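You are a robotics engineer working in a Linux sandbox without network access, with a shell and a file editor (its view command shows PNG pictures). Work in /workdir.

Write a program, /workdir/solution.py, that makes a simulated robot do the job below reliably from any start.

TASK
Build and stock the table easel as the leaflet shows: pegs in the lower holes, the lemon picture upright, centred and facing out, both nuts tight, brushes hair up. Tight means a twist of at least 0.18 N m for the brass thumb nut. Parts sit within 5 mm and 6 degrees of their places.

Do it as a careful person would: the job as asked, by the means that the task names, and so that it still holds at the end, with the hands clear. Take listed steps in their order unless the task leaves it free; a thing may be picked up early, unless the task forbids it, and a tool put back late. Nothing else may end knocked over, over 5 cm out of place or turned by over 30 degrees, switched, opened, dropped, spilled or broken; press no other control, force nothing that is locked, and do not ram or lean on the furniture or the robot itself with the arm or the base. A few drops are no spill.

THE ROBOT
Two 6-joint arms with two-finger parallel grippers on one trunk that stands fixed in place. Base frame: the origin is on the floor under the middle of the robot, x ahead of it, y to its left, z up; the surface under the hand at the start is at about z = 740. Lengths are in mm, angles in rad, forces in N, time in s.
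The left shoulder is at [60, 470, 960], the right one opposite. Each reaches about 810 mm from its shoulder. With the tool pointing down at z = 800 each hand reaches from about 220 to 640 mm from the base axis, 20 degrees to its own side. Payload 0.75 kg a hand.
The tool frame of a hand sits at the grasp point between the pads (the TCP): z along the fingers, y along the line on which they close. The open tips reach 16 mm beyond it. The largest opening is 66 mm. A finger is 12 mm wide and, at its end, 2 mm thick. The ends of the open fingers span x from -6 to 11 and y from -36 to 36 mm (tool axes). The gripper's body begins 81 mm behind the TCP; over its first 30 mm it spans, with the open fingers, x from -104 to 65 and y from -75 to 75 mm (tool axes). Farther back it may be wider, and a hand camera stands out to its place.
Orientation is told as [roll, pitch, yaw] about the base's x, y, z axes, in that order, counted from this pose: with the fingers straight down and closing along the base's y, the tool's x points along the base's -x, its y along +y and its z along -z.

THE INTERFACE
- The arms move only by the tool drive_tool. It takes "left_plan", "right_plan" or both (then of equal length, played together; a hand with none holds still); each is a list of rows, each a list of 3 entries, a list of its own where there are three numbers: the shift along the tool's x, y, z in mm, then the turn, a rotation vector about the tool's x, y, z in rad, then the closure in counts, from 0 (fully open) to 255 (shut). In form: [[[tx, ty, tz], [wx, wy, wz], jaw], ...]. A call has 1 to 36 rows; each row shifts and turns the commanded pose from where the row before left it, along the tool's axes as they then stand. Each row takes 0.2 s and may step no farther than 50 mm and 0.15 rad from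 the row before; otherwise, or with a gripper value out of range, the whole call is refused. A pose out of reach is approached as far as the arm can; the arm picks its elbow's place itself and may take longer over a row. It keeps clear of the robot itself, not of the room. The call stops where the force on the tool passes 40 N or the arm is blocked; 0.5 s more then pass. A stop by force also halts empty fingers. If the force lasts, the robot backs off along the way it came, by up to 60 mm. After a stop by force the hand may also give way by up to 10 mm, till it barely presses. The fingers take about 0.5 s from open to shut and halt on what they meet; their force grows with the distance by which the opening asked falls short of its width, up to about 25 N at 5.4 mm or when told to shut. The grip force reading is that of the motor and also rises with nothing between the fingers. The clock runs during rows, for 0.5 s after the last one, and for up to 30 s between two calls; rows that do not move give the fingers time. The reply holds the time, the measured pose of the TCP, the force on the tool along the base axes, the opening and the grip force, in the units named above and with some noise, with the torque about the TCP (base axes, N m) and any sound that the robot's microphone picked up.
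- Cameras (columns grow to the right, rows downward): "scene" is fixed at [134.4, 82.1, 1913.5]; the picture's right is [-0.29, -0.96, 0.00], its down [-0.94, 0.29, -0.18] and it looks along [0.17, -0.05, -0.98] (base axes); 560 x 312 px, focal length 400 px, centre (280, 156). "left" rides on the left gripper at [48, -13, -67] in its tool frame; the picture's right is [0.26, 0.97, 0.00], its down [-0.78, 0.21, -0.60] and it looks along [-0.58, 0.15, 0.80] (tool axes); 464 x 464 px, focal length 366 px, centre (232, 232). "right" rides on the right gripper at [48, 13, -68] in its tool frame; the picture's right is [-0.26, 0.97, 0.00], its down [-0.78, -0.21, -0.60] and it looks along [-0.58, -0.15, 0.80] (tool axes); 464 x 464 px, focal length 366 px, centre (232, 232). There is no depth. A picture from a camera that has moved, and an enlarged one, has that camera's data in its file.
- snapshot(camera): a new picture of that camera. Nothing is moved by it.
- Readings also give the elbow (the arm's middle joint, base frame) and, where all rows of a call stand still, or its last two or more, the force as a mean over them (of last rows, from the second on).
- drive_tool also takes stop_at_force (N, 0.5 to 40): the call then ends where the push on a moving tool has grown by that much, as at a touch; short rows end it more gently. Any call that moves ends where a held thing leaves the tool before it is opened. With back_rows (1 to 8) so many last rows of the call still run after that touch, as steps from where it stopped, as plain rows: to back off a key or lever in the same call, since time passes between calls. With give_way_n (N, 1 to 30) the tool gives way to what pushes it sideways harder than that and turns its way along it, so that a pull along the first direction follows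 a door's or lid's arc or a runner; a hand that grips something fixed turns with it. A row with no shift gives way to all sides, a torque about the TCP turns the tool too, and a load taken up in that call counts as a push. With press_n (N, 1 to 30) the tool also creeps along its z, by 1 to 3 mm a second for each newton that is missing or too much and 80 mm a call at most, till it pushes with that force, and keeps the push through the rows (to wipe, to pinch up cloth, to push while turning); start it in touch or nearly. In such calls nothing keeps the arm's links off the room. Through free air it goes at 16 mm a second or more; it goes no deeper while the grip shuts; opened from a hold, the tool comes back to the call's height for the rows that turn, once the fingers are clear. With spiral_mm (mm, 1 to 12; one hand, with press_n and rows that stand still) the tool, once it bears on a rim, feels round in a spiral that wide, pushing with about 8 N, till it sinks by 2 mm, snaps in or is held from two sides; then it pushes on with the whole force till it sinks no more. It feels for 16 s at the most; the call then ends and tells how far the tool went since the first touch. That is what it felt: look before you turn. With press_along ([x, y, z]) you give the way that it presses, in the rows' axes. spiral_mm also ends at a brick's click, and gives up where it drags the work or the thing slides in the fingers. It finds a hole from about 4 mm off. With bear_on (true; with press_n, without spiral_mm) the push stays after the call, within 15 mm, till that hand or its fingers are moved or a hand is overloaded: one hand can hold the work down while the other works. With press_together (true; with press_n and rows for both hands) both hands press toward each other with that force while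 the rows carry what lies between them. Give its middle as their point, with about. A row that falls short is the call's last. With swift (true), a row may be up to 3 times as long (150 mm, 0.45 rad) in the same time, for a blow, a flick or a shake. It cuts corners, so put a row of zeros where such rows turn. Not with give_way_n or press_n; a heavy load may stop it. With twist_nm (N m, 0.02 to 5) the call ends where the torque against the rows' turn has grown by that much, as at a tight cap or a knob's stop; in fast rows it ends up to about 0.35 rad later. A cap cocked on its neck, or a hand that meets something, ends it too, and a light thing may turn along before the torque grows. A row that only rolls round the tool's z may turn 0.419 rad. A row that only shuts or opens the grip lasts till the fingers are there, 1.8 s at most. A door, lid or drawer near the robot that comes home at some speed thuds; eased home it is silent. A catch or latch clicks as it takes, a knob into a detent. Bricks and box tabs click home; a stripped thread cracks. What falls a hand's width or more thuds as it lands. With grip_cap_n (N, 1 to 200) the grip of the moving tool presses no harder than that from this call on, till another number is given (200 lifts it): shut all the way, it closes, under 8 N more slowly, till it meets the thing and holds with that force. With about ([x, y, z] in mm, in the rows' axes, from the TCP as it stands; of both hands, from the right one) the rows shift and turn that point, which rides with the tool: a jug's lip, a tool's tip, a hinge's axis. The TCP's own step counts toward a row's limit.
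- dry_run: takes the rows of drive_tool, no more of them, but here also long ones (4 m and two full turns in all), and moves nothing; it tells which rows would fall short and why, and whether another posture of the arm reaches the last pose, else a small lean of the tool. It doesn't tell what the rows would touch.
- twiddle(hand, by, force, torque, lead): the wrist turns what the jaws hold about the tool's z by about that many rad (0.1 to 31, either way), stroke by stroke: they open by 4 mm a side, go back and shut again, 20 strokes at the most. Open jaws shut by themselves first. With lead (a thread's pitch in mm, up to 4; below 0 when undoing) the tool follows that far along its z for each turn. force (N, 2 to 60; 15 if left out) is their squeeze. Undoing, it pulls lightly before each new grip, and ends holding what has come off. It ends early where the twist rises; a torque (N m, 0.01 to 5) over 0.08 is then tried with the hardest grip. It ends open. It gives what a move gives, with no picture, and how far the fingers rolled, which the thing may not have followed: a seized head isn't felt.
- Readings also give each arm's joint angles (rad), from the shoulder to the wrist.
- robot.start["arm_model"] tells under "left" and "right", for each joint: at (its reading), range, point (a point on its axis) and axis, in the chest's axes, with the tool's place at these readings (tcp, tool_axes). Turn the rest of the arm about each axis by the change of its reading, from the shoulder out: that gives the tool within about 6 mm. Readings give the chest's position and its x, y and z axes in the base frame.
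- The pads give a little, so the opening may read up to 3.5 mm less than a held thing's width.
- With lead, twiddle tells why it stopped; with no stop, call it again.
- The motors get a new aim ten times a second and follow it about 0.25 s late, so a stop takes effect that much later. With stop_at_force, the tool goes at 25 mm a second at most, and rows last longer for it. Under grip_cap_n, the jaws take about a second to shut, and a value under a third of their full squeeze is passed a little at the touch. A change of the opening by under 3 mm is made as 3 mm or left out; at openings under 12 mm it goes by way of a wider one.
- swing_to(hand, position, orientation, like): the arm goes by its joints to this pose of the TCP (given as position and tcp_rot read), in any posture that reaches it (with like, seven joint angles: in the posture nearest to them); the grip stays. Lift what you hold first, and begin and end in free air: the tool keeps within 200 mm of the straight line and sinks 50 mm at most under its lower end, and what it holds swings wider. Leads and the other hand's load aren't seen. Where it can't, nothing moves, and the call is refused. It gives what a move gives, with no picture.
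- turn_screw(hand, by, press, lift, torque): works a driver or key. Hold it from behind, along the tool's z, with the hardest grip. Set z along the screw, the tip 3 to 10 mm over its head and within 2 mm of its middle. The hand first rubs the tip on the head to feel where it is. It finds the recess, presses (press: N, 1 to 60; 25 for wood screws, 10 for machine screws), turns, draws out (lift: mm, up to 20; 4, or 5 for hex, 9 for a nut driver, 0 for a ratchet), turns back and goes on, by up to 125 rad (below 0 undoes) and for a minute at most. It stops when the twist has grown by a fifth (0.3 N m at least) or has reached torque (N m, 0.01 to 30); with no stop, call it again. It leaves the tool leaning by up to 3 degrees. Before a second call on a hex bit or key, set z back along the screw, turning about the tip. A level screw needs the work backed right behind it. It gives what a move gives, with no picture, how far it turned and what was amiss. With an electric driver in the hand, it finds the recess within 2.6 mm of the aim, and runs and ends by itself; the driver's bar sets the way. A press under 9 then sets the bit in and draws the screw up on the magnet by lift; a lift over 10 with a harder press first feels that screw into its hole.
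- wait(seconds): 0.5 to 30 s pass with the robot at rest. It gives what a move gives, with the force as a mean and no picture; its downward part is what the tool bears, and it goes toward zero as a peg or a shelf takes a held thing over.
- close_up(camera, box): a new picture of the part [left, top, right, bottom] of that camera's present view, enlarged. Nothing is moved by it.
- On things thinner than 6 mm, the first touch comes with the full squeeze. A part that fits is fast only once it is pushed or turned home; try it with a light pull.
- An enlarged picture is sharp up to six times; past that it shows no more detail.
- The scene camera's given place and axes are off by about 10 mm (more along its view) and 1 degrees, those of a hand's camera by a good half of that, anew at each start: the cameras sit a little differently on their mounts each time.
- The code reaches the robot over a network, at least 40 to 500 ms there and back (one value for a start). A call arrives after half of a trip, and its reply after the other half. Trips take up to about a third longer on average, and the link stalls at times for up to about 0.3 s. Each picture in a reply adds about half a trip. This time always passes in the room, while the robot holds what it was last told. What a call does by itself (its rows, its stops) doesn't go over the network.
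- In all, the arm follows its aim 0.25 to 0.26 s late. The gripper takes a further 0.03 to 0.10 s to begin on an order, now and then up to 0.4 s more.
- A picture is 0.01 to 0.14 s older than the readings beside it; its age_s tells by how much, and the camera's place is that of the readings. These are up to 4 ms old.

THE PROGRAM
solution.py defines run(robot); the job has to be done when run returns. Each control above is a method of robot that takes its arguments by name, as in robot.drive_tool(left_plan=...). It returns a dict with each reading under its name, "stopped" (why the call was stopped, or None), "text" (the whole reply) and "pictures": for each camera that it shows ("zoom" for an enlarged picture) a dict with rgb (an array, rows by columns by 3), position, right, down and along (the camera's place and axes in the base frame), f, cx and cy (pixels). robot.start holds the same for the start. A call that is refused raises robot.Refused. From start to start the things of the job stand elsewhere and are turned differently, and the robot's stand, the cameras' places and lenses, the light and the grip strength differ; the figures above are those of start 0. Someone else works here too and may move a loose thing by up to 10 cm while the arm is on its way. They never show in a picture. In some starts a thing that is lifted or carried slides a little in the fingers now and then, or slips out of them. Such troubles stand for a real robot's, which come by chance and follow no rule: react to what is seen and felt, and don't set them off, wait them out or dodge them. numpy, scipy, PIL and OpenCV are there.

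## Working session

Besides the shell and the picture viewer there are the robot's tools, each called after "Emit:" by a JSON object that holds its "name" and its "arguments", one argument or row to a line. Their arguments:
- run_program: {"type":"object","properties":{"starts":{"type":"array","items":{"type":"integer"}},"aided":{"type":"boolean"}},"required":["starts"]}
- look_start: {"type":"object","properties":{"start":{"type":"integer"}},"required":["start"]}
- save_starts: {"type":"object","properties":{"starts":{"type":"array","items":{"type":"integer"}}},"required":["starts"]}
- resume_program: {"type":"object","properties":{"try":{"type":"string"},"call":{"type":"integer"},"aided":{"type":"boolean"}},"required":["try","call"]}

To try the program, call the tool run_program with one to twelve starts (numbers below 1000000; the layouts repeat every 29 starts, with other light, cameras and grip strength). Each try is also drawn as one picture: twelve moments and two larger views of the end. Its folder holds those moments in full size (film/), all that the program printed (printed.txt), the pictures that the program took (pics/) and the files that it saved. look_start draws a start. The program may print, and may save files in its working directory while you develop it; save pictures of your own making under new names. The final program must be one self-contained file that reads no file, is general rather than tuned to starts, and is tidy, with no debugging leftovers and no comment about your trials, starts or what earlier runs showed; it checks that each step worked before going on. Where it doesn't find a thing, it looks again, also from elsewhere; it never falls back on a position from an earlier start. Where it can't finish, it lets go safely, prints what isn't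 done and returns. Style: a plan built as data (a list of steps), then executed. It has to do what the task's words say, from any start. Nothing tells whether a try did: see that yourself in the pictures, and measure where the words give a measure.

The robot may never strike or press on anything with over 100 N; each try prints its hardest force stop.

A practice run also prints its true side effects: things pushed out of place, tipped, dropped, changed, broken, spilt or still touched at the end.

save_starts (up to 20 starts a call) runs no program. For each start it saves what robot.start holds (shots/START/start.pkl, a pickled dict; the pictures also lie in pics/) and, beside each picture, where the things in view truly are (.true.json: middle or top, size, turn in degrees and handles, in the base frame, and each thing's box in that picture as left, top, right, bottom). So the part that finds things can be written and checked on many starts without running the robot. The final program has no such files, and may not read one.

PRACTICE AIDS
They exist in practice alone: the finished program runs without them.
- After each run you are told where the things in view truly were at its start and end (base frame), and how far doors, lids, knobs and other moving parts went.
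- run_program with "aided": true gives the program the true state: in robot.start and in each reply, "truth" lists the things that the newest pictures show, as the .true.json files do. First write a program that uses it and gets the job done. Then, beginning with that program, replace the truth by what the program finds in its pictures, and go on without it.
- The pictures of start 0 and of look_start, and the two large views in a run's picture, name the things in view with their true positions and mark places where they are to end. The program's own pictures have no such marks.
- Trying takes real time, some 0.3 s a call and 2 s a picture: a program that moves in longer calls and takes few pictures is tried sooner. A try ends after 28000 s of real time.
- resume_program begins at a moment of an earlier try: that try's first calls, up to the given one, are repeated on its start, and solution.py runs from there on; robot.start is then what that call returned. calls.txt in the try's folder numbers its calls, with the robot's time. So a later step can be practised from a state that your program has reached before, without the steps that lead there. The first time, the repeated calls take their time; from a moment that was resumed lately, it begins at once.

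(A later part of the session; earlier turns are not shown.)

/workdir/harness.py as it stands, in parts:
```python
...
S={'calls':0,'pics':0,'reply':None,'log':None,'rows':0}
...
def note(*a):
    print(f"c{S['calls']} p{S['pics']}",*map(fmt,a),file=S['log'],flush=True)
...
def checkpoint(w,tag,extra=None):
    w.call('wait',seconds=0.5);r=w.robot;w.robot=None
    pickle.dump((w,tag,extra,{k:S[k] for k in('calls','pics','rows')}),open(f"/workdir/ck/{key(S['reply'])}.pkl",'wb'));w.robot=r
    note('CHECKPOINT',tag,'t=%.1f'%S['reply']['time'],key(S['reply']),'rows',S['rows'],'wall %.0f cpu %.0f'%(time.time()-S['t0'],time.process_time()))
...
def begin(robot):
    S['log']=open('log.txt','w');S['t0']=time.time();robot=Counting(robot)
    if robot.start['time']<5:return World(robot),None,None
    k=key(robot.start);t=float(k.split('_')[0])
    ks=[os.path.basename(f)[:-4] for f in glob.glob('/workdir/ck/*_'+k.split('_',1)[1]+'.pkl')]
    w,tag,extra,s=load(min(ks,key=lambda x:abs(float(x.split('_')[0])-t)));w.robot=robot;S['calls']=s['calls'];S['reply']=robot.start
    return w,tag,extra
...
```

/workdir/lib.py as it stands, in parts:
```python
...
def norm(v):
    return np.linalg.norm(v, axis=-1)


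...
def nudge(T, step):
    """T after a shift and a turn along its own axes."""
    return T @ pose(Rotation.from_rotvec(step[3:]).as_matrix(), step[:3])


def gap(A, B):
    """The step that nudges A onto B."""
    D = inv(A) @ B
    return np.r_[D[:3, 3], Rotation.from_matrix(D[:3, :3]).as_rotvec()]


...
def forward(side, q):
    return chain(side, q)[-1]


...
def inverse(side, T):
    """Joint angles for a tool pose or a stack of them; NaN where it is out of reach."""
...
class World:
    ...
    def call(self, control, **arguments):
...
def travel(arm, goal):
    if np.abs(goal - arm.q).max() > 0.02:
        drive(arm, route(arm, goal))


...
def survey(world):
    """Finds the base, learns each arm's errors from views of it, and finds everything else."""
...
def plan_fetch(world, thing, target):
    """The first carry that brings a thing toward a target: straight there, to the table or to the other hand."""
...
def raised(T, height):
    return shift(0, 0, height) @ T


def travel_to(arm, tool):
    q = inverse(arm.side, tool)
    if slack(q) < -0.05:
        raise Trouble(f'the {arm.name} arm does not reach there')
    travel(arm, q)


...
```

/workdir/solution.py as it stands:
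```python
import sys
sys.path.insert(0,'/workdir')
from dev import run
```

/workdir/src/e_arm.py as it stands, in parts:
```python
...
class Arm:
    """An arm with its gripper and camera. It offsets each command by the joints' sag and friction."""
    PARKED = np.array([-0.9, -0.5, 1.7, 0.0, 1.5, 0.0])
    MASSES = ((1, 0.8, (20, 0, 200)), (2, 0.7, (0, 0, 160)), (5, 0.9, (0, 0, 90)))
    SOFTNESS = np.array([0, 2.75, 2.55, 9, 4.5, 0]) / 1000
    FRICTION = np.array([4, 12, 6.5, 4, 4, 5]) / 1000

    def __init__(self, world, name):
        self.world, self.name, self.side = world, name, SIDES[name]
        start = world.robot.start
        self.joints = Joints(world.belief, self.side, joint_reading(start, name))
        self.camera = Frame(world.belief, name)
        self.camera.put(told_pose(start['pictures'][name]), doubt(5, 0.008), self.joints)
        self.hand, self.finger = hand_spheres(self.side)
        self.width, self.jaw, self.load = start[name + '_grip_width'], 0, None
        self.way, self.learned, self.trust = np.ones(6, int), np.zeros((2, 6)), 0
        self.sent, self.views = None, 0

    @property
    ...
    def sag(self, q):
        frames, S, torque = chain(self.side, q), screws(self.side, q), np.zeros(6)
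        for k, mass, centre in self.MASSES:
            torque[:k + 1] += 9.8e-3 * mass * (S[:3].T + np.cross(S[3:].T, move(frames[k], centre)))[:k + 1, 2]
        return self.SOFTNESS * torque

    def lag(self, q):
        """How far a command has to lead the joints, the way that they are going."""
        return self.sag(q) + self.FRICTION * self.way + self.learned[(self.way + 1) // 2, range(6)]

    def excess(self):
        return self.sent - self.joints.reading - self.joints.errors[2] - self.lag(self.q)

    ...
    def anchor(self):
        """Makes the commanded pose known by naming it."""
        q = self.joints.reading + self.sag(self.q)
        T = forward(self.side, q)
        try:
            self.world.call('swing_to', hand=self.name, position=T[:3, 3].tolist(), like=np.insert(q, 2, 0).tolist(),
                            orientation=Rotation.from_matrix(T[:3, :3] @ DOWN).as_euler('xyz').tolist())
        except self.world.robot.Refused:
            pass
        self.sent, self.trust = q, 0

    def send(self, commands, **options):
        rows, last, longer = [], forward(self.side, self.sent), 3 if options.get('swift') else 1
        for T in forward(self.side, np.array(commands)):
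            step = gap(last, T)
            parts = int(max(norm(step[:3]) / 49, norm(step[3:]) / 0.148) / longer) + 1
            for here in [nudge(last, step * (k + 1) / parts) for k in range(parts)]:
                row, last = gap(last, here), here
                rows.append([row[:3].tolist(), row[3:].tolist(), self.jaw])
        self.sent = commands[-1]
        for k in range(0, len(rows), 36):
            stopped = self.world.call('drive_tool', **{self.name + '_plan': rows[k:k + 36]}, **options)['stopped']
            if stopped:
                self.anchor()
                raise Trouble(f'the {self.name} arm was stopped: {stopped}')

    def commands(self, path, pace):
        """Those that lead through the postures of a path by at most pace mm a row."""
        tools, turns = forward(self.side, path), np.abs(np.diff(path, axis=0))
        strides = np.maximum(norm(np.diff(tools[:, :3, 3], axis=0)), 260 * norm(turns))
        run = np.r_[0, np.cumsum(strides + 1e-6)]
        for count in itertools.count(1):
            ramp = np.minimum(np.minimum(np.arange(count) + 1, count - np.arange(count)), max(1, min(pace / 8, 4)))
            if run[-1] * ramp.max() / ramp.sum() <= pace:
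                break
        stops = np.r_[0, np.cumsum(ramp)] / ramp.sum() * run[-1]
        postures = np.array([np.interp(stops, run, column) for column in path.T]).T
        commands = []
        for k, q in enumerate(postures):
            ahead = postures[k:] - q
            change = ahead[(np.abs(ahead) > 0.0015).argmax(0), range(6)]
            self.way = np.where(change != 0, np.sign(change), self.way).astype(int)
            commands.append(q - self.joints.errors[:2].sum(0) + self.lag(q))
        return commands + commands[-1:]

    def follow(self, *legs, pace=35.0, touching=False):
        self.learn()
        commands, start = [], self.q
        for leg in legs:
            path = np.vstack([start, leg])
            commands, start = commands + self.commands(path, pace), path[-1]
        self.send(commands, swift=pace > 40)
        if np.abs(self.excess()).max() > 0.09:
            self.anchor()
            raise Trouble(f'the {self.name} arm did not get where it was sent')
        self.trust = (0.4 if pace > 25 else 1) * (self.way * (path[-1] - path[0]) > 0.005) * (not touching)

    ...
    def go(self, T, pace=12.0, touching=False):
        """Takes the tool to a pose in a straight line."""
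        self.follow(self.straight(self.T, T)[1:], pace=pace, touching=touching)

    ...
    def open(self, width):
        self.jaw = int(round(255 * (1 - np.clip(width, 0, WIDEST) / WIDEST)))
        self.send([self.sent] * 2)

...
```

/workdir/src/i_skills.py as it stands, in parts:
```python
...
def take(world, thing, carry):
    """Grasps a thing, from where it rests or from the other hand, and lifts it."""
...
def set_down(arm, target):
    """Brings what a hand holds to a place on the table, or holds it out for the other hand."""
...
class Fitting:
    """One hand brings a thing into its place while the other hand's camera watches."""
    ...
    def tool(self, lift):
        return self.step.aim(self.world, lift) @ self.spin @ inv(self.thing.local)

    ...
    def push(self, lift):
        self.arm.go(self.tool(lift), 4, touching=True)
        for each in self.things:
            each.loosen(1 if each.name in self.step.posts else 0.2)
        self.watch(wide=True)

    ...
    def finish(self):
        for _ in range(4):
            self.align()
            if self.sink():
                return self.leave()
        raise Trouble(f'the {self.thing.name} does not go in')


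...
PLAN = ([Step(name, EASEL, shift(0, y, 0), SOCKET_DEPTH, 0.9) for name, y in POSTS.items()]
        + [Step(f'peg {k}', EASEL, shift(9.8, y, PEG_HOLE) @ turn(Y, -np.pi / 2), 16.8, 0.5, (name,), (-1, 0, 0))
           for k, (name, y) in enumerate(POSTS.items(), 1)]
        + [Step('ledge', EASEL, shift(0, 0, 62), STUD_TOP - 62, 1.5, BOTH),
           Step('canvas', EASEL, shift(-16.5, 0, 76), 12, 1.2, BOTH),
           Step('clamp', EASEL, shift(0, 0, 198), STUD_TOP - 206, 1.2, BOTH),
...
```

```bash
cd /workdir; cat harness.py dev.py build.py lg.sh ov.py
```

```text
import pickle,time,glob,os,traceback,json,lib
from lib import *
np.set_printoptions(precision=2,suppress=True,linewidth=220)
S={'calls':0,'pics':0,'reply':None,'log':None,'rows':0}
def fmt(a):
    if isinstance(a,(float,np.floating)):return '%.2f'%a
    if isinstance(a,(list,tuple)):return '['+' '.join(map(fmt,a))+']'
    if isinstance(a,np.ndarray) and a.ndim==1:return '('+' '.join(map(fmt,a))+')'
    return '-' if a is None else str(a)
def note(*a):
    print(f"c{S['calls']} p{S['pics']}",*map(fmt,a),file=S['log'],flush=True)
lib.note=note
def key(r):return '%.1f_%s'%(r['time'],'_'.join('%.2f'%x for x in (r['left_joint angles'][0],r['right_joint angles'][0])))
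class Counting:
    def __init__(s,robot):s.r=robot;s.start=robot.start;s.Refused=robot.Refused
    def __getattr__(s,n):
        def f(**k):
            r=getattr(s.r,n)(**k);S['calls']+=1;S['pics']+=n in('snapshot','close_up');S['rows']+=len(k.get('left_plan',k.get('right_plan',[])))
            if 'left_joint angles' in r:S['reply']=r
            if r.get('stopped'):note('STOP',r['stopped'])
            if r.get('sound') or 'sound' in r['text'] or 'hear' in r['text']:note('SOUND',[l for l in r['text'].splitlines() if 'sound' in l or 'hear' in l])
            return r
        return f
def checkpoint(w,tag,extra=None):
    w.call('wait',seconds=0.5);r=w.robot;w.robot=None
    pickle.dump((w,tag,extra,{k:S[k] for k in('calls','pics','rows')}),open(f"/workdir/ck/{key(S['reply'])}.pkl",'wb'));w.robot=r
    note('CHECKPOINT',tag,'t=%.1f'%S['reply']['time'],key(S['reply']),'rows',S['rows'],'wall %.0f cpu %.0f'%(time.time()-S['t0'],time.process_time()))
def load(k):
    w,tag,extra,s=pickle.load(open(f'/workdir/ck/{k}.pkl','rb'))
    for t in w.things.values():t.shape=SHAPES[t.kind]
    return w,tag,extra,s
def begin(robot):
    S['log']=open('log.txt','w');S['t0']=time.time();robot=Counting(robot)
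    if robot.start['time']<5:return World(robot),None,None
    k=key(robot.start);t=float(k.split('_')[0])
    ks=[os.path.basename(f)[:-4] for f in glob.glob('/workdir/ck/*_'+k.split('_',1)[1]+'.pkl')]
    w,tag,extra,s=load(min(ks,key=lambda x:abs(float(x.split('_')[0])-t)));w.robot=robot;S['calls']=s['calls'];S['reply']=robot.start
    return w,tag,extra
def overlay(w,picture,things,name):
    im=np.ascontiguousarray(picture.rgb[...,::-1]).copy()
    for t in things:
        if not t.found:continue
        line=outline(picture,picture.camera.T,t.shape,t.T,w.backdrop([t]))
        if line is None:continue
        e,c=find_edges(picture,line,3)
        for p,ee,cc in zip(line.pixels[::2],e[::2],c[::2]):
            cv2.circle(im,tuple(np.rint(p*8).astype(int)),7,(0,255,0) if cc>.3 and abs(ee)<2*line.grain else (255,0,0) if cc>.3 else (0,0,255),-1,cv2.LINE_AA,3)
    os.makedirs('ov',exist_ok=True);cv2.imwrite(f'ov_{name}.jpg',im)
def look(w,camera,things,points=None):
    picture=w.shoot(camera,None if points is None else w.window(camera,camera.T,points))
    r={t:w.track(picture,t) for t in things if t.found};overlay(w,picture,things,'%04d'%S['calls']);return r
if not os.environ.get('NOOV'):World.look=look
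def force(arm):
    r=S['reply'];return np.array(r[arm.name+'_force']),arm.excess()*1000
from harness import *
def run(robot):
    w,tag,f=begin(robot)
    arm=f.arm;rng=np.random.default_rng(0);out={}
    try:
      for case in range(3):
        if case==1:travel_to(arm,raised(arm.T,60)@turn(X,0.0));travel(arm,np.array([0.6,0.35,1.5,0.8,1.0,-0.6]))
        if case==2:travel(arm,np.array([0.9,0.1,1.7,0.1,1.3,0.4]))
        q1=arm.joints.reading.copy();q0=inverse(arm.side,raised(forward(arm.side,q1),8));run_=q1-q0;way=np.where(run_>0,1,-1);back=way*np.maximum(way*run_,.008)
        g=arm.sag(q1);fr=Arm.FRICTION*way;note('q',q1,back*1000)
        prof={'A':[1,.5,0,0],'B':[1,.75,.5,.32,.2,.11,.05,.02,0,0],'C':list(np.linspace(1,0,17))+[0]}
        for name in 'ABCDE':
            R=[]
            for k in range(7):
                pre=[q1+g-back*rng.uniform(1,1.5)-fr*s for s in(.5,1,1)]
                if name in prof:c=pre+[q1+g+fr-back*s for s in prof[name]]
                elif name=='D':c=pre+[q1+g+fr*a*(-1)**j for j,a in enumerate(np.linspace(2,0,14))]+[q1+g]
                else:c=pre+[q1+g+fr-(back+2*fr)*s for s in (np.linspace(1,0,14)**2)]
                arm.send(c);R.append(arm.joints.reading-q1)
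            w.call('wait',seconds=5);creep=arm.joints.reading-q1-R[-1]
            R=np.array(R);P=forward(arm.side,q1+R)[:,:3,3]
            note(name,'mean',R.mean(0)*1000,'sd',R.std(0)*1000,'xyz',P.std(0),'creep',creep*1000)
    except Exception as e:
        note(traceback.format_exc());print('FAILED',repr(e))
import glob,sys,re
def text(dev=True):
    s=''.join(open(f).read() for f in sorted(glob.glob('/workdir/src/[a-y]_*.py')))
    if dev:return s+'\n\ndef note(*a):\n    pass\n'
    return ''.join(l for l in s.splitlines(True) if not re.match(r'\s*note\(',l) and not l.rstrip().endswith('# note'))
if __name__=='__main__':
    open('/workdir/lib.py','w').write(text())
    if sys.argv[1:]==['dev']:open('/workdir/solution.py','w').write("import sys\nsys.path.insert(0,'/workdir')\nfrom dev import run\n")
    if sys.argv[1:]==['final']:open('/workdir/solution.py','w').write(text(False))
#!/bin/bash
# lg.sh RUN [from] [count]: log without survey chatter
grep -v '^c[0-9]* p[0-9]*   \(found\|missed\)' runs/$1*/log.txt | tail -n +${2:-1} | head -${3:-60} | cut -c1-${4:-190}
import sys,glob
from mont import mont
fs=sorted(glob.glob(f'/workdir/runs/{sys.argv[1]}*/ov_*.jpg'))
num=lambda f:int(f[-8:-4]);a=sys.argv[2]
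if ':' in a:
    lo,hi,*st=map(int,a.split(':'));fs=[f for f in fs if lo<=num(f)<=hi][::st[0] if st else 1]
else:fs=[min(fs,key=lambda f:abs(num(f)-int(k))) for k in a.split(',')]
mont(fs,*map(int,sys.argv[3:]))
```

```bash
cd /workdir; ls runs/019_start4 | head; head -c 1500 runs/019_start4/calls.txt; echo; sed -n 17,19p runs/019_start4/calls.txt | cut -c1-900; wc runs/019_start4/calls.txt; cat runs/019_start4/printed.txt | head
```

```text
calls.txt
film
film.png
log.txt
printed.txt
solution.py
1 0.9 s swing_to
2 1.8 s swing_to
3 5.1 s drive_tool
4 8.1 s drive_tool
5 8.3 s snapshot
6 11.5 s drive_tool
7 11.7 s snapshot
8 15.0 s drive_tool
9 15.2 s snapshot
10 19.2 s drive_tool
11 19.4 s snapshot
12 28.8 s drive_tool
13 29.0 s snapshot
14 37.8 s drive_tool
15 38.0 s snapshot
16 45.9 s drive_tool
17 46.1 s snapshot
18 54.9 s drive_tool
19 58.6 s drive_tool
20 58.8 s snapshot
21 62.0 s drive_tool
22 64.3 s drive_tool
23 64.5 s snapshot
24 67.2 s drive_tool
25 67.4 s snapshot
26 74.8 s drive_tool
27 75.1 s snapshot
28 81.6 s drive_tool
29 81.8 s snapshot
30 88.7 s drive_tool
31 89.0 s snapshot
32 95.1 s drive_tool
33 95.3 s snapshot
34 100.0 s drive_tool
35 100.2 s snapshot
36 104.4 s drive_tool
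37 104.7 s snapshot
38 110.4 s drive_tool
39 113.1 s drive_tool
40 113.3 s snapshot
41 119.8 s drive_tool
42 120.0 s snapshot
43 124.9 s drive_tool
44 125.1 s snapshot
45 130.3 s drive_tool
46 130.5 s snapshot
47 135.4 s drive_tool
48 135.6 s snapshot
49 139.9 s drive_tool
50 140.1 s snapshot
51 145.4 s drive_tool
52 145.6 s snapshot
53 148.9 s drive_tool
54 149.1 s snapshot
55 153.5 s drive_tool
56 157.1 s drive_tool
57 157.3 s snapshot
58 161.8 s drive_tool
59 165.0 s drive_tool
60 165.2 s snapshot
61 169.4 s drive_tool
62 172.5 s drive_tool
63 172.7 s snapshot
64 177.2 s drive_tool
65 180.8 s drive_tool
66 181.0 s snapshot
67 185.6 s drive_tool
68 189.0 s drive_tool
69 189.2 s snapshot
70 193.3 s drive_tool
71 196.0 s drive_tool
72 196.3 s snapshot
73 199.8 s drive_tool
74 20
17 46.1 s snapshot
18 54.9 s drive_tool
19 58.6 s drive_tool
 267 1068 5771 runs/019_start4/calls.txt
```

```bash
cd /workdir; cat > dev.py <<'EOF'
from harness import *
def run(robot):
    w,tag,f=begin(robot)
    arm=f.arm
    try:
        travel_to(arm,raised(arm.T,60));travel(arm,np.array([0.9,0.1,1.7,0.1,1.3,0.4]))
        def P():return forward(arm.side,arm.joints.reading)
        def rows(step,n):
            for k in range(0,n,36):w.call('drive_tool',**{arm.name+'_plan':[[list(step[:3]),list(step[3:]),arm.jaw]]*min(36,n-k)})
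        for name,step,n in (('rx .0004',(0,0,0,.0004,0,0),108),('rx .0014',(0,0,0,.0014,0,0),72),('rz .0004',(0,0,0,0,0,.0004),108),('tx .04',(.04,0,0,0,0,0),144),('tx .14',(.14,0,0,0,0,0),72),('tx .4',(.4,0,0,0,0,0),36),('ty .4',(0,.4,0,0,0,0),36)):
            step=np.array(step,float);tot=step*n
            big=tot/np.abs(tot).max()*(0.1 if tot[3:].any() else 20)
            rows(-big/4,4);rows(big/4,4);A=P();rows(step,n);B=P();rows(-(tot+big)/4,4);rows(big/4,4);C=P()
            note(name,'want',tot*(1,1,1,1000,1000,1000),'got',gap(A,B)*(1,1,1,1000,1000,1000),'closure',gap(A,C)*(1,1,1,1000,1000,1000))
        note(S['reply']['text'])
        note(w.call('dry_run',**{arm.name+'_plan':[[[0,0,0],[0,0,0],255]]})['text'])
    except Exception as e:
        note(traceback.format_exc());print('FAILED',repr(e))
EOF
python3 build.py dev
```

```text
(no output)
```

Emit:
{"name": "resume_program", "arguments": {
  "try": "017_start4",
  "call": 144
}}

```text
start 4: the program ran to its end; ended at 526 s after 47 calls; force stops 0; side effects: ez upright is still touched; picture: runs/020_start4/film.png
truly, at the start (base frame, mm): easel upright middle [433.0, 320.0, 747.0], turned -92.0 degrees; easel upright middle [436.0, 370.0, 747.0], turned -91.0 degrees; canvas ledge middle [417.0, 532.0, 750.0], turned 167.0 degrees; small lemon canvas middle [578.0, -238.0, 811.0], turned -85.0 degrees; canvas clamp middle [364.0, -142.0, 750.0], turned 73.0 degrees; easel head rail middle [514.0, 421.0, 747.0], turned -6.0 degrees; teal water cup middle [364.0, -309.0, 768.0], turned 74.0 degrees; little yellow pot middle [387.0, 42.0, 760.0], turned 170.0 degrees; little green pot middle [268.0, -161.0, 760.0], turned -36.0 degrees; short red brush middle [488.0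, -291.0, 819.0], turned -86.0 degrees; short blue brush middle [485.0, -251.0, 819.0], turned -86.0 degrees; brass thumb nut middle [291.0, 61.0, 748.0], turned 170.0 degrees; brass thumb nut middle [469.0, -400.0, 748.0], turned 95.0 degrees; peg holder middle [484.0, -231.0, 752.0], turned -86.0 degrees; canvas holder middle [578.0, -238.0, 752.0], turned -85.0 degrees; easel base middle [514.0, 100.0, 767.0], turned -90.0 degrees
truly, at the end (base frame, mm): easel upright middle [295.0, 150.0, 975.0], turned -117.0 degrees; easel upright middle [436.0, 370.0, 747.0], turned -91.0 degrees; canvas ledge middle [417.0, 532.0, 750.0], turned 167.0 degrees; small lemon canvas middle [578.0, -238.0, 811.0], turned -85.0 degrees; canvas clamp middle [364.0, -142.0, 750.0], turned 73.0 degrees; easel head rail middle [514.0, 421.0, 747.0], turned -6.0 degrees; teal water cup middle [364.0, -309.0, 768.0], turned 74.0 degrees; little yellow pot middle [387.0, 42.0, 760.0], turned 170.0 degrees; little green pot middle [268.0, -161.0, 760.0], turned -36.0 degrees; short red brush middle [488.0, -291.0, 819.0], turned -86.0 degrees; short blue brush middle [485.0, -251.0, 819.0], turned -86.0 degrees; brass thumb nut middle [291.0, 61.0, 748.0], turned 170.0 degrees; brass thumb nut middle [469.0, -400.0, 748.0], turned 95.0 degrees; easel base middle [514.0, 100.0, 767.0], turned -90.0 degrees; peg holder middle [484.0, -231.0, 752.0], turned -86.0 degrees; canvas holder middle [578.0, -238.0, 752.0], turned -85.0 degrees
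```

```bash
cd /workdir; cut -c1-400 runs/020_start4/log.txt
```

```text
c153 p0 rx .0004 want (0.00 0.00 0.00 43.20 0.00 0.00) got (2.61 0.51 0.03 38.67 1.70 2.05) closure (1.88 -0.22 -0.35 -3.33 0.87 -1.16)
c159 p0 rx .0014 want (0.00 0.00 0.00 100.80 0.00 0.00) got (-0.33 -0.56 -0.54 103.31 1.32 3.88) closure (-0.52 -1.15 0.01 -2.89 2.10 0.64)
c166 p0 rz .0004 want (0.00 0.00 0.00 0.00 0.00 43.20) got (-0.13 0.06 -1.67 1.64 -5.84 28.48) closure (-0.05 -0.11 -1.67 2.62 -5.39 -10.80)
c174 p0 tx .04 want (5.76 0.00 0.00 0.00 0.00 0.00) got (2.47 -0.36 -0.66 -0.75 -0.13 3.26) closure (-7.08 0.16 1.49 -1.46 2.18 -0.83)
c180 p0 tx .14 want (10.08 0.00 0.00 0.00 0.00 0.00) got (7.78 0.94 -0.15 -0.35 -0.89 -0.14) closure (-1.19 0.48 -0.91 0.37 -3.24 1.43)
c185 p0 tx .4 want (14.40 0.00 0.00 0.00 0.00 0.00) got (13.93 -0.17 -0.53 0.76 0.11 0.37) closure (-2.23 1.98 -1.06 0.25 -1.36 -0.78)
c190 p0 ty .4 want (0.00 14.40 0.00 0.00 0.00 0.00) got (0.04 14.67 -1.72 2.30 -3.05 -0.97) closure (-0.86 0.44 -0.61 0.81 -1.93 0.10)
c190 p0 time: 525.2
left_position: [296.2, 145.7, 985.6]
left_tcp_rot: [-0.068, -0.032, -0.466]
left_force: [2.9, -4.9, -0.4]
left_wrist_torque: [0.08, 0.0, 0.05]
left_grip_width: 20.9
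left_grip_force: 32.9
left_joint angles: [0.918, 0.126, 0.0, 1.663, 0.049, 1.295, 0.438]
left_elbow: [119.0, 393.0, 1250.2]
right_position: [307.4, -28.2, 924.2]
right_tcp_rot: [0.558, -0.354, 0.15]
right_force: [0.1, 0.2, 0.0]
right_wrist_torque: [0.01, 0.0, 0.02]
right_grip_width: 65.9
right_grip_force: 0.1
right_joint angles: [1.012, 0.243, 0.0, 1.868, 0.309, 0.408, 0.515]
right_elbow: [129.2, -360.1, 1236.9]
left joints allow a turn about the tool's z of: [3.491, -2.618]
chest position: [-0.1, -0.1, 960.1]
chest axes: [[1.0, 0.0, 0.0], [0.0, 1.0, 0.0], [0.0, 0.0, 1.0]]
c191 p0 every row is in reach
```

```bash
cd /workdir; cat > dev.py <<'EOF'
from harness import *
def run(robot):
    w,tag,f=begin(robot)
    arm=f.arm
    try:
        travel_to(arm,raised(arm.T,60));travel(arm,np.array([0.9,0.1,1.7,0.1,1.3,0.4]))
        def rows(steps):w.call('drive_tool',**{arm.name+'_plan':[[list(s[:3]),list(s[3:]),arm.jaw] for s in steps]})
        def P():
            qs=[]
            for s in (1,-1,1,-1):
                big=s*np.array([8,8,8,0,0,0.]);r=s*np.array([0,0,0,0,0,.04]);rows([r,-r,big,big,-big,-big]);qs.append(arm.joints.reading)
            return forward(arm.side,np.mean(qs,0))
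        A=P()
        for name,step,n in (('none',(0,0,0,0,0,0),2),('tx .449',(.449,0,0,0,0,0),4),('tx .4',(.4,0,0,0,0,0),4),('tx .351',(.351,0,0,0,0,0),4),('tx .04',(.04,0,0,0,0,0),4),('tx .09',(.09,0,0,0,0,0),4),('rx .002449',(0,0,0,.002449,0,0),4),('rx .002',(0,0,0,.002,0,0),4),('rz .0004',(0,0,0,0,0,.0004),4)):
            step=np.array(step,float)
            for k in range(n):rows([step]*35+[-35*step])
            B=P();note(name,gap(A,B)*(1,1,1,1000,1000,1000));A=B
    except Exception as e:
        note(traceback.format_exc());print('FAILED',repr(e))
EOF
python3 build.py dev
```

```text
(no output)
```

Emit:
{"name": "resume_program", "arguments": {
  "try": "017_start4",
  "call": 144
}}

```text
start 4: the program ran to its end; ended at 703 s after 76 calls; force stops 0; side effects: ez upright is still touched; picture: runs/021_start4/film.png
truly, at the start (base frame, mm): easel upright middle [433.0, 320.0, 747.0], turned -92.0 degrees; easel upright middle [436.0, 370.0, 747.0], turned -91.0 degrees; canvas ledge middle [417.0, 532.0, 750.0], turned 167.0 degrees; small lemon canvas middle [578.0, -238.0, 811.0], turned -85.0 degrees; canvas clamp middle [364.0, -142.0, 750.0], turned 73.0 degrees; easel head rail middle [514.0, 421.0, 747.0], turned -6.0 degrees; teal water cup middle [364.0, -309.0, 768.0], turned 74.0 degrees; little yellow pot middle [387.0, 42.0, 760.0], turned 170.0 degrees; little green pot middle [268.0, -161.0, 760.0], turned -36.0 degrees; short red brush middle [488.0, -291.0, 819.0], turned -86.0 degrees; short blue brush middle [485.0, -251.0, 819.0], turned -86.0 degrees; brass thumb nut middle [291.0, 61.0, 748.0], turned 170.0 degrees; brass thumb nut middle [469.0, -400.0, 748.0], turned 95.0 degrees; peg holder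 middle [484.0, -231.0, 752.0], turned -86.0 degrees; canvas holder middle [578.0, -238.0, 752.0], turned -85.0 degrees; easel base middle [514.0, 100.0, 767.0], turned -90.0 degrees
truly, at the end (base frame, mm): easel upright middle [291.0, 151.0, 976.0], turned -117.0 degrees; easel upright middle [436.0, 370.0, 747.0], turned -91.0 degrees; canvas ledge middle [417.0, 532.0, 750.0], turned 167.0 degrees; small lemon canvas middle [578.0, -238.0, 811.0], turned -85.0 degrees; canvas clamp middle [364.0, -142.0, 750.0], turned 73.0 degrees; easel head rail middle [514.0, 421.0, 747.0], turned -6.0 degrees; teal water cup middle [364.0, -309.0, 768.0], turned 74.0 degrees; little yellow pot middle [387.0, 42.0, 760.0], turned 170.0 degrees; little green pot middle [268.0, -161.0, 760.0], turned -36.0 degrees; short red brush middle [488.0, -291.0, 819.0], turned -86.0 degrees; short blue brush middle [485.0, -251.0, 819.0], turned -86.0 degrees; brass thumb nut middle [291.0, 61.0, 748.0], turned 170.0 degrees; brass thumb nut middle [469.0, -400.0, 748.0], turned 95.0 degrees; easel base middle [514.0, 100.0, 767.0], turned -90.0 degrees; peg holder middle [484.0, -231.0, 752.0], turned -86.0 degrees; canvas holder middle [578.0, -238.0, 752.0], turned -85.0 degrees
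```

```bash
cd /workdir; cut -c1-400 runs/021_start4/log.txt
```

```text
c156 p0 none (0.39 0.54 1.00 0.44 -1.76 -0.41)
c164 p0 tx .449 (-7.14 -0.80 -1.91 0.00 2.34 1.45)
c172 p0 tx .4 (0.56 0.60 1.64 -0.63 -0.04 1.30)
c180 p0 tx .351 (6.67 -0.48 -1.11 1.19 -0.33 -1.59)
c188 p0 tx .04 (-5.32 0.34 0.86 0.05 1.23 -0.11)
c196 p0 tx .09 (1.11 -0.19 0.07 -1.58 -1.37 2.05)
c204 p0 rx .002449 (-0.18 1.34 -0.77 -0.09 0.30 -3.96)
c212 p0 rx .002 (1.35 -1.96 0.76 -11.31 -2.92 1.22)
c220 p0 rz .0004 (-0.64 -0.47 -0.71 -0.60 1.39 -6.35)
```

```bash
cd /workdir; python3 - <<'EOF'
import re
p='src/e_arm.py';s=open(p).read()
s=s.replace("""        self.sent, self.views = None, 0
""","""        self.sent, self.aim, self.views = None, None, 0
""")
s=s.replace("""        self.sent, self.trust = q, 0

""","""        self.sent, self.aim, self.trust = q, T, 0

""")
s=s.replace("""        rows, last, longer = [], forward(self.side, self.sent), 3 if options.get('swift') else 1
        for T in forward(self.side, np.array(commands)):
            step = gap(last, T)
            parts = int(max(norm(step[:3]) / 49, norm(step[3:]) / 0.148) / longer) + 1
            for here in [nudge(last, step * (k + 1) / parts) for k in range(parts)]:
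                row, last = gap(last, here), here
                rows.append([row[:3].tolist(), row[3:].tolist(), self.jaw])
""","""        rows, longer = [], 3 if options.get('swift') else 1
        for T in forward(self.side, np.array(commands)):
            step = gap(self.aim, T)
            parts = int(max(norm(step[:3]) / 49, norm(step[3:]) / 0.148) / longer) + 1
            for here in [nudge(self.aim, step * (k + 1) / parts) for k in range(parts)]:
                row = np.rint(gap(self.aim, here) / self.GRAIN) * self.GRAIN
                self.aim = nudge(self.aim, row)
                rows.append([row[:3].tolist(), row[3:].tolist(), self.jaw])
""")
s=s.replace("""    FRICTION = np.array([4, 12, 6.5, 4, 4, 5]) / 1000
""","""    FRICTION = np.array([4, 12, 6.5, 4, 4, 5]) / 1000
    GRAIN = np.array([0.1] * 3 + [np.radians(0.01)] * 3)  # the robot rounds each row to this
""")
open(p,'w').write(s)
EOF
cat > dev.py <<'EOF'
from harness import *
def run(robot):
    w,tag,f=begin(robot)
    arm=f.arm;rng=np.random.default_rng(0);out=[]
    try:
      for a in w.arms:a.anchor()
      travel_to(arm,raised(arm.T,60))
      for case,q in enumerate([[0.9,0.1,1.7,0.1,1.3,0.4],[0.6,0.35,1.5,0.8,1.0,-0.6],[1.02,0.6,1.5,-2.04,1.15,2.46]]):
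        travel(arm,np.array(q))
        q1=arm.joints.reading.copy();q0=inverse(arm.side,raised(forward(arm.side,q1),8));run_=q1-q0;way=np.where(run_>0,1,-1);back=way*np.maximum(way*run_,.008)
        g=arm.sag(q1);fr=Arm.FRICTION*way;note('q',q1,back*1000)
        prof={'A':[1,.5,0,0],'B':[1,.75,.5,.32,.2,.11,.05,.02,0,0],'F':[0,0]}
        for name in 'ABFED':
            R=[]
            for k in range(6):
                pre=[q1+g-back*rng.uniform(1,1.5)-fr*s for s in(.5,1,1)]
                if name in prof:c=pre+[q1+g+fr-back*s for s in prof[name]]
                elif name=='D':c=pre+[q1+g+fr*a*(-1)**j for j,a in enumerate(np.linspace(2,0,14))]+[q1+g]
                else:c=pre+[q1+g+fr-(back+2*fr)*s for s in (np.linspace(1,0,14)**2)]
                arm.send(c);R.append(arm.joints.reading-q1)
            cr=[]
            for sec in (1,4,10):w.call('wait',seconds=sec);cr.append((arm.joints.reading-q1-R[-1])*1000*way)
            R=np.array(R);P=forward(arm.side,q1+R)[:,:3,3]
            note(name,'mean',R.mean(0)*1000*way,'sd',R.std(0)*1000,'xyz',P.std(0),'creep',*[np.rint(c).astype(int) for c in cr])
    except Exception as e:
        note(traceback.format_exc());print('FAILED',repr(e))
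EOF
python3 build.py dev
```

```text
(no output)
```

Emit:
{"name": "resume_program", "arguments": {
  "try": "017_start4",
  "call": 144
}}

```text
start 4: the program ran to its end; ended at 908 s after 141 calls; force stops 0; side effects: ez upright is still touched; picture: runs/022_start4/film.png
truly, at the start (base frame, mm): easel upright middle [433.0, 320.0, 747.0], turned -92.0 degrees; easel upright middle [436.0, 370.0, 747.0], turned -91.0 degrees; canvas ledge middle [417.0, 532.0, 750.0], turned 167.0 degrees; small lemon canvas middle [578.0, -238.0, 811.0], turned -85.0 degrees; canvas clamp middle [364.0, -142.0, 750.0], turned 73.0 degrees; easel head rail middle [514.0, 421.0, 747.0], turned -6.0 degrees; teal water cup middle [364.0, -309.0, 768.0], turned 74.0 degrees; little yellow pot middle [387.0, 42.0, 760.0], turned 170.0 degrees; little green pot middle [268.0, -161.0, 760.0], turned -36.0 degrees; short red brush middle [488.0, -291.0, 819.0], turned -86.0 degrees; short blue brush middle [485.0, -251.0, 819.0], turned -86.0 degrees; brass thumb nut middle [291.0, 61.0, 748.0], turned 170.0 degrees; brass thumb nut middle [469.0, -400.0, 748.0], turned 95.0 degrees; peg holder middle [484.0, -231.0, 752.0], turned -86.0 degrees; canvas holder middle [578.0, -238.0, 752.0], turned -85.0 degrees; easel base middle [514.0, 100.0, 767.0], turned -90.0 degrees
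truly, at the end (base frame, mm): easel upright middle [523.0, 52.0, 1060.0], turned -95.0 degrees; easel upright middle [436.0, 370.0, 747.0], turned -91.0 degrees; canvas ledge middle [417.0, 532.0, 750.0], turned 167.0 degrees; small lemon canvas middle [578.0, -238.0, 811.0], turned -85.0 degrees; canvas clamp middle [364.0, -142.0, 750.0], turned 73.0 degrees; easel head rail middle [514.0, 421.0, 747.0], turned -6.0 degrees; teal water cup middle [364.0, -309.0, 768.0], turned 74.0 degrees; little yellow pot middle [387.0, 42.0, 760.0], turned 170.0 degrees; little green pot middle [268.0, -161.0, 760.0], turned -36.0 degrees; short red brush middle [488.0, -291.0, 819.0], turned -86.0 degrees; short blue brush middle [485.0, -251.0, 819.0], turned -86.0 degrees; brass thumb nut middle [291.0, 61.0, 748.0], turned 170.0 degrees; brass thumb nut middle [469.0, -400.0, 748.0], turned 95.0 degrees; easel base middle [514.0, 100.0, 767.0], turned -90.0 degrees; peg holder middle [484.0, -231.0, 752.0], turned -86.0 degrees; canvas holder middle [578.0, -238.0, 752.0], turned -85.0 degrees
```

```bash
cd /workdir; cut -c1-400 runs/022_start4/log.txt
```

```text
c148 p0 q (0.93 0.10 1.70 0.06 1.28 0.44) (-8.00 8.00 20.04 8.00 -25.58 -8.00)
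c157 p0 A mean (-2.33 3.00 -0.17 -0.83 2.83 2.17) sd (2.05 2.31 2.03 2.48 1.86 2.03) xyz (0.62 0.60 0.69) creep (0 0 0 0 0 0) (2 0 2 2 0 0) (2 2 4 2 0 0)
c166 p0 B mean (-2.50 4.00 0.83 -0.33 1.17 2.00) sd (1.61 2.52 4.26 1.37 4.22 3.00) xyz (0.65 0.30 0.71) creep (0 0 0 0 0 0) (0 1 1 0 0 1) (2 1 3 0 2 1)
c175 p0 F mean (-2.00 6.00 -6.67 0.67 0.50 0.50) sd (2.31 2.58 5.59 2.81 3.55 2.36) xyz (0.38 1.00 1.04) creep (0 0 2 0 0 0) (0 2 4 0 0 0) (2 4 6 0 2 0)
c184 p0 E mean (-2.17 2.33 2.83 0.67 5.50 3.00) sd (1.46 2.43 2.11 0.94 1.89 1.91) xyz (0.48 0.45 1.01) creep (0 0 2 0 0 0) (2 3 2 0 -3 2) (2 5 2 2 -5 2)
c193 p0 D mean (-1.17 1.83 -0.83 0.33 0.83 0.50) sd (2.19 1.86 3.08 2.13 2.54 1.89) xyz (0.54 1.16 0.80) creep (0 0 2 0 0 0) (0 0 2 0 0 0) (2 -2 2 0 0 0)
c194 p0 q (0.63 0.35 1.50 0.75 0.98 -0.56) (8.00 8.00 16.54 10.51 -17.44 -19.21)
c203 p0 A mean (0.17 -0.50 2.17 -2.00 4.00 -2.33) sd (1.07 2.43 2.91 1.53 2.00 1.80) xyz (0.35 0.51 0.60) creep (2 0 2 0 0 0) (2 2 4 0 0 0) (4 4 6 1 1 0)
c212 p0 B mean (-1.33 1.00 0.83 -0.83 2.33 -1.00) sd (1.49 1.83 3.62 3.34 4.27 4.93) xyz (0.45 0.66 0.80) creep (0 0 1 0 0 0) (1 2 3 0 0 0) (1 3 5 0 2 2)
c221 p0 F mean (-1.33 1.50 0.17 -1.50 2.67 3.67) sd (2.56 3.40 6.36 2.81 3.14 3.68) xyz (1.06 1.14 1.12) creep (0 0 0 0 2 0) (0 0 1 2 2 0) (2 2 5 2 2 0)
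c230 p0 E mean (-1.00 0.17 4.83 2.17 4.83 5.17) sd (1.00 1.46 3.18 3.39 2.97 2.91) xyz (0.68 0.40 0.64) creep (0 0 2 0 -1 0) (0 2 2 0 -1 0) (1 2 4 -1 -3 0)
c239 p0 D mean (-2.17 -1.50 1.33 -4.67 -1.67 -2.67) sd (2.48 2.43 4.61 0.75 3.99 3.04) xyz (1.45 0.94 2.20) creep (0 0 0 0 0 0) (2 0 -1 0 0 0) (2 -1 -3 -1 0 0)
c240 p0 q (1.03 0.59 1.49 -2.08 1.13 2.50) (-8.00 13.17 8.00 -8.30 9.48 19.09)
c249 p0 A mean (-1.83 -1.33 2.67 0.67 -0.67 2.67) sd (1.95 2.29 4.85 2.56 2.21 4.27) xyz (0.79 1.30 1.08) creep (0 2 0 -2 0 0) (0 2 0 -2 0 0) (2 3 2 -2 2 0)
c258 p0 B mean (-2.00 -1.83 2.83 0.67 -2.83 3.00) sd (1.00 1.67 2.91 2.75 2.11 2.24) xyz (0.37 0.59 0.83) creep (0 2 0 0 0 0) (2 2 2 0 0 2) (2 3 6 0 1 2)
c267 p0 F mean (1.00 -2.33 4.00 3.00 -0.33 4.83) sd (2.24 5.28 7.05 2.00 3.14 1.46) xyz (1.41 0.94 1.13) creep (2 0 2 0 0 0) (2 2 4 2 0 1) (3 4 6 2 2 1)
c276 p0 E mean (-2.00 -0.33 1.67 1.83 -1.00 4.00) sd (0.00 1.80 2.29 1.86 1.53 1.53) xyz (0.25 0.25 1.05) creep (0 0 1 0 1 0) (0 2 3 0 1 0) (2 4 5 0 3 2)
c285 p0 D mean (-2.33 -5.00 3.33 -3.83 -3.67 -1.17) sd (1.49 3.11 4.46 2.03 2.36 3.34) xyz (0.59 1.21 1.59) creep (0 0 0 0 0 0) (0 0 -1 0 0 0) (0 -1 -3 0 0 0)
```

```bash
cd /workdir; python3 - <<'EOF'
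p='src/e_arm.py';s=open(p).read()
s=s.replace('''    def lag(self, q):
        """How far a command has to lead the joints, the way that they are going."""
        return self.sag(q) + self.FRICTION * self.way + self.learned[(self.way + 1) // 2, range(6)]
''','''    def lag(self, q):
        """How far a command has to lie beyond joints that have come to rest."""
        return self.sag(q) + self.learned[(self.way + 1) // 2, range(6)]
''')
s=s.replace('''            commands.append(q - self.joints.errors[:2].sum(0) + self.lag(q))
        return commands + commands[-1:]
''','''            commands.append(q - self.joints.errors[:2].sum(0) + self.lag(q) + self.FRICTION * self.way)
        return commands + commands[-1:]
''')
s=s.replace('''        self.send(commands, swift=pace > 40)
''','''        self.send(commands + commands[-1:] * (pace < 15) + [commands[-1] - self.FRICTION * self.way], swift=pace > 40)
''')
open(p,'w').write(s)
EOF
cat > dev.py <<'EOF'
from harness import *
LAST=4
def run(robot):
    w,tag,extra=begin(robot)
    try:
        if tag is None:
            survey(w);checkpoint(w,0);tag=0
        for i in range(tag,LAST):
            step=PLAN[i];thing=w[step.thing];note('STEP',step.thing)
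            for k in range(4):
                target=step.target(w);carry=plan_fetch(w,thing,target);note('carry',carry.arm.name,carry.cost,carry.target is target)
                take(w,thing,carry)
                if carry.target is target:break
                set_down(carry.arm,carry.target)
            f=Fitting(step,carry.arm);f.begin();f.finish();checkpoint(w,i+1)
    except Exception as e:
        note(traceback.format_exc());print('FAILED',repr(e))
EOF
python3 - <<'EOF'
p='/workdir/src/i_skills.py';s=open(p).read()
s=s.replace("""        self.arm.go(self.tool(lift), 4, touching=True)
""","""        self.arm.go(self.tool(lift), 4, touching=True)
        note('push', lift, self.arm.excess() * 1000, gap(self.arm.T, self.tool(lift)))
""")
open(p,'w').write(s)
EOF
python3 build.py dev
```

```text
(no output)
```

Emit:
{"name": "run_program", "arguments": {
  "starts": [4,12]
}}

```text
start 4: the program ran to its end; ended at 346 s after 202 calls; force stops 0; side effects: ez upright is still touched; picture: runs/023_start4/film.png
truly, at the start (base frame, mm): easel upright middle [433.0, 320.0, 747.0], turned -92.0 degrees; easel upright middle [436.0, 370.0, 747.0], turned -91.0 degrees; canvas ledge middle [417.0, 532.0, 750.0], turned 167.0 degrees; small lemon canvas middle [578.0, -238.0, 811.0], turned -85.0 degrees; canvas clamp middle [364.0, -142.0, 750.0], turned 73.0 degrees; easel head rail middle [514.0, 421.0, 747.0], turned -6.0 degrees; teal water cup middle [364.0, -309.0, 768.0], turned 74.0 degrees; little yellow pot middle [387.0, 42.0, 760.0], turned 170.0 degrees; little green pot middle [268.0, -161.0, 760.0], turned -36.0 degrees; short red brush middle [488.0, -291.0, 819.0], turned -86.0 degrees; short blue brush middle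 [485.0, -251.0, 819.0], turned -86.0 degrees; brass thumb nut middle [291.0, 61.0, 748.0], turned 170.0 degrees; brass thumb nut middle [469.0, -400.0, 748.0], turned 95.0 degrees; peg holder middle [484.0, -231.0, 752.0], turned -86.0 degrees; canvas holder middle [578.0, -238.0, 752.0], turned -85.0 degrees; easel base middle [514.0, 100.0, 767.0], turned -90.0 degrees
truly, at the end (base frame, mm): easel upright middle [540.0, 80.0, 889.0], turned -91.0 degrees; easel upright middle [436.0, 370.0, 747.0], turned -91.0 degrees; ledge peg middle [678.0, -141.0, 763.0], turned 45.0 degrees; canvas ledge middle [417.0, 532.0, 750.0], turned 167.0 degrees; small lemon canvas middle [578.0, -238.0, 811.0], turned -85.0 degrees; canvas clamp middle [364.0, -142.0, 750.0], turned 73.0 degrees; easel head rail middle [514.0, 421.0, 747.0], turned -6.0 degrees; teal water cup middle [364.0, -309.0, 768.0], turned 74.0 degrees; little yellow pot middle [387.0, 42.0, 760.0], turned 170.0 degrees; short red brush middle [488.0, -291.0, 819.0], turned -86.0 degrees; short blue brush middle [485.0, -251.0, 819.0], turned -86.0 degrees; brass thumb nut middle [291.0, 61.0, 748.0], turned 170.0 degrees; brass thumb nut middle [469.0, -400.0, 748.0], turned 95.0 degrees; easel base middle [514.0, 100.0, 767.0], turned -90.0 degrees; peg holder middle [484.0, -231.0, 752.0], turned -86.0 degrees; canvas holder middle [578.0, -238.0, 752.0], turned -85.0 degrees
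FAILED Trouble('the upright 1 does not go in')

start 12: the program ran to its end; ended at 750 s after 348 calls; force stops 0; side effects: ez upright is still touched; picture: runs/023_start12/film.png
truly, at the start (base frame, mm): easel upright middle [409.0, 181.0, 747.0], turned -93.0 degrees; ledge peg middle [339.0, -321.0, 763.0], turned 166.0 degrees; easel upright middle [389.0, 240.0, 747.0], turned -84.0 degrees; ledge peg middle [593.0, -109.0, 763.0], turned 64.0 degrees; canvas ledge middle [438.0, 421.0, 750.0], turned 25.0 degrees; small lemon canvas middle [562.0, -412.0, 811.0], turned -89.0 degrees; canvas clamp middle [324.0, 17.0, 750.0], turned -86.0 degrees; easel head rail middle [306.0, 314.0, 747.0], turned -3.0 degrees; teal water cup middle [324.0, -605.0, 768.0], turned -146.0 degrees; little yellow pot middle [331.0, -117.0, 760.0], turned 125.0 degrees; little green pot middle [294.0, -437.0, 760.0], turned -28.0 degrees; short red brush middle [423.0, -394.0, 819.0], turned -84.0 degrees; short blue brush middle [419.0, -354.0, 819.0], turned -84.0 degrees; brass thumb nut middle [493.0, -368.0, 748.0], turned -25.0 degrees; brass thumb nut middle [301.0, -292.0, 748.0], turned 100.0 degrees; easel base middle [464.0, -50.0, 767.0], turned -90.0 degrees
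truly, at the end (base frame, mm): easel upright middle [409.0, 181.0, 747.0], turned -93.0 degrees; ledge peg middle [339.0, -321.0, 763.0], turned 166.0 degrees; easel upright middle [493.0, -71.0, 921.0], turned -90.0 degrees; ledge peg middle [593.0, -109.0, 763.0], turned 64.0 degrees; canvas ledge middle [438.0, 421.0, 750.0], turned 25.0 degrees; small lemon canvas middle [562.0, -412.0, 811.0], turned -89.0 degrees; canvas clamp middle [324.0, 17.0, 750.0], turned -86.0 degrees; easel head rail middle [306.0, 314.0, 747.0], turned -3.0 degrees; teal water cup middle [324.0, -605.0, 768.0], turned -146.0 degrees; little yellow pot middle [331.0, -117.0, 760.0], turned 125.0 degrees; little green pot middle [294.0, -437.0, 760.0], turned -28.0 degrees; short blue brush middle [419.0, -354.0, 819.0], turned -84.0 degrees; brass thumb nut middle [493.0, -368.0, 748.0], turned -25.0 degrees; brass thumb nut middle [301.0, -292.0, 748.0], turned 100.0 degrees; easel base middle [464.0, -50.0, 767.0], turned -90.0 degrees; peg holder middle [417.0, -334.0, 752.0], turned -84.0 degrees
FAILED Trouble('the upright 1 does not go in')
```

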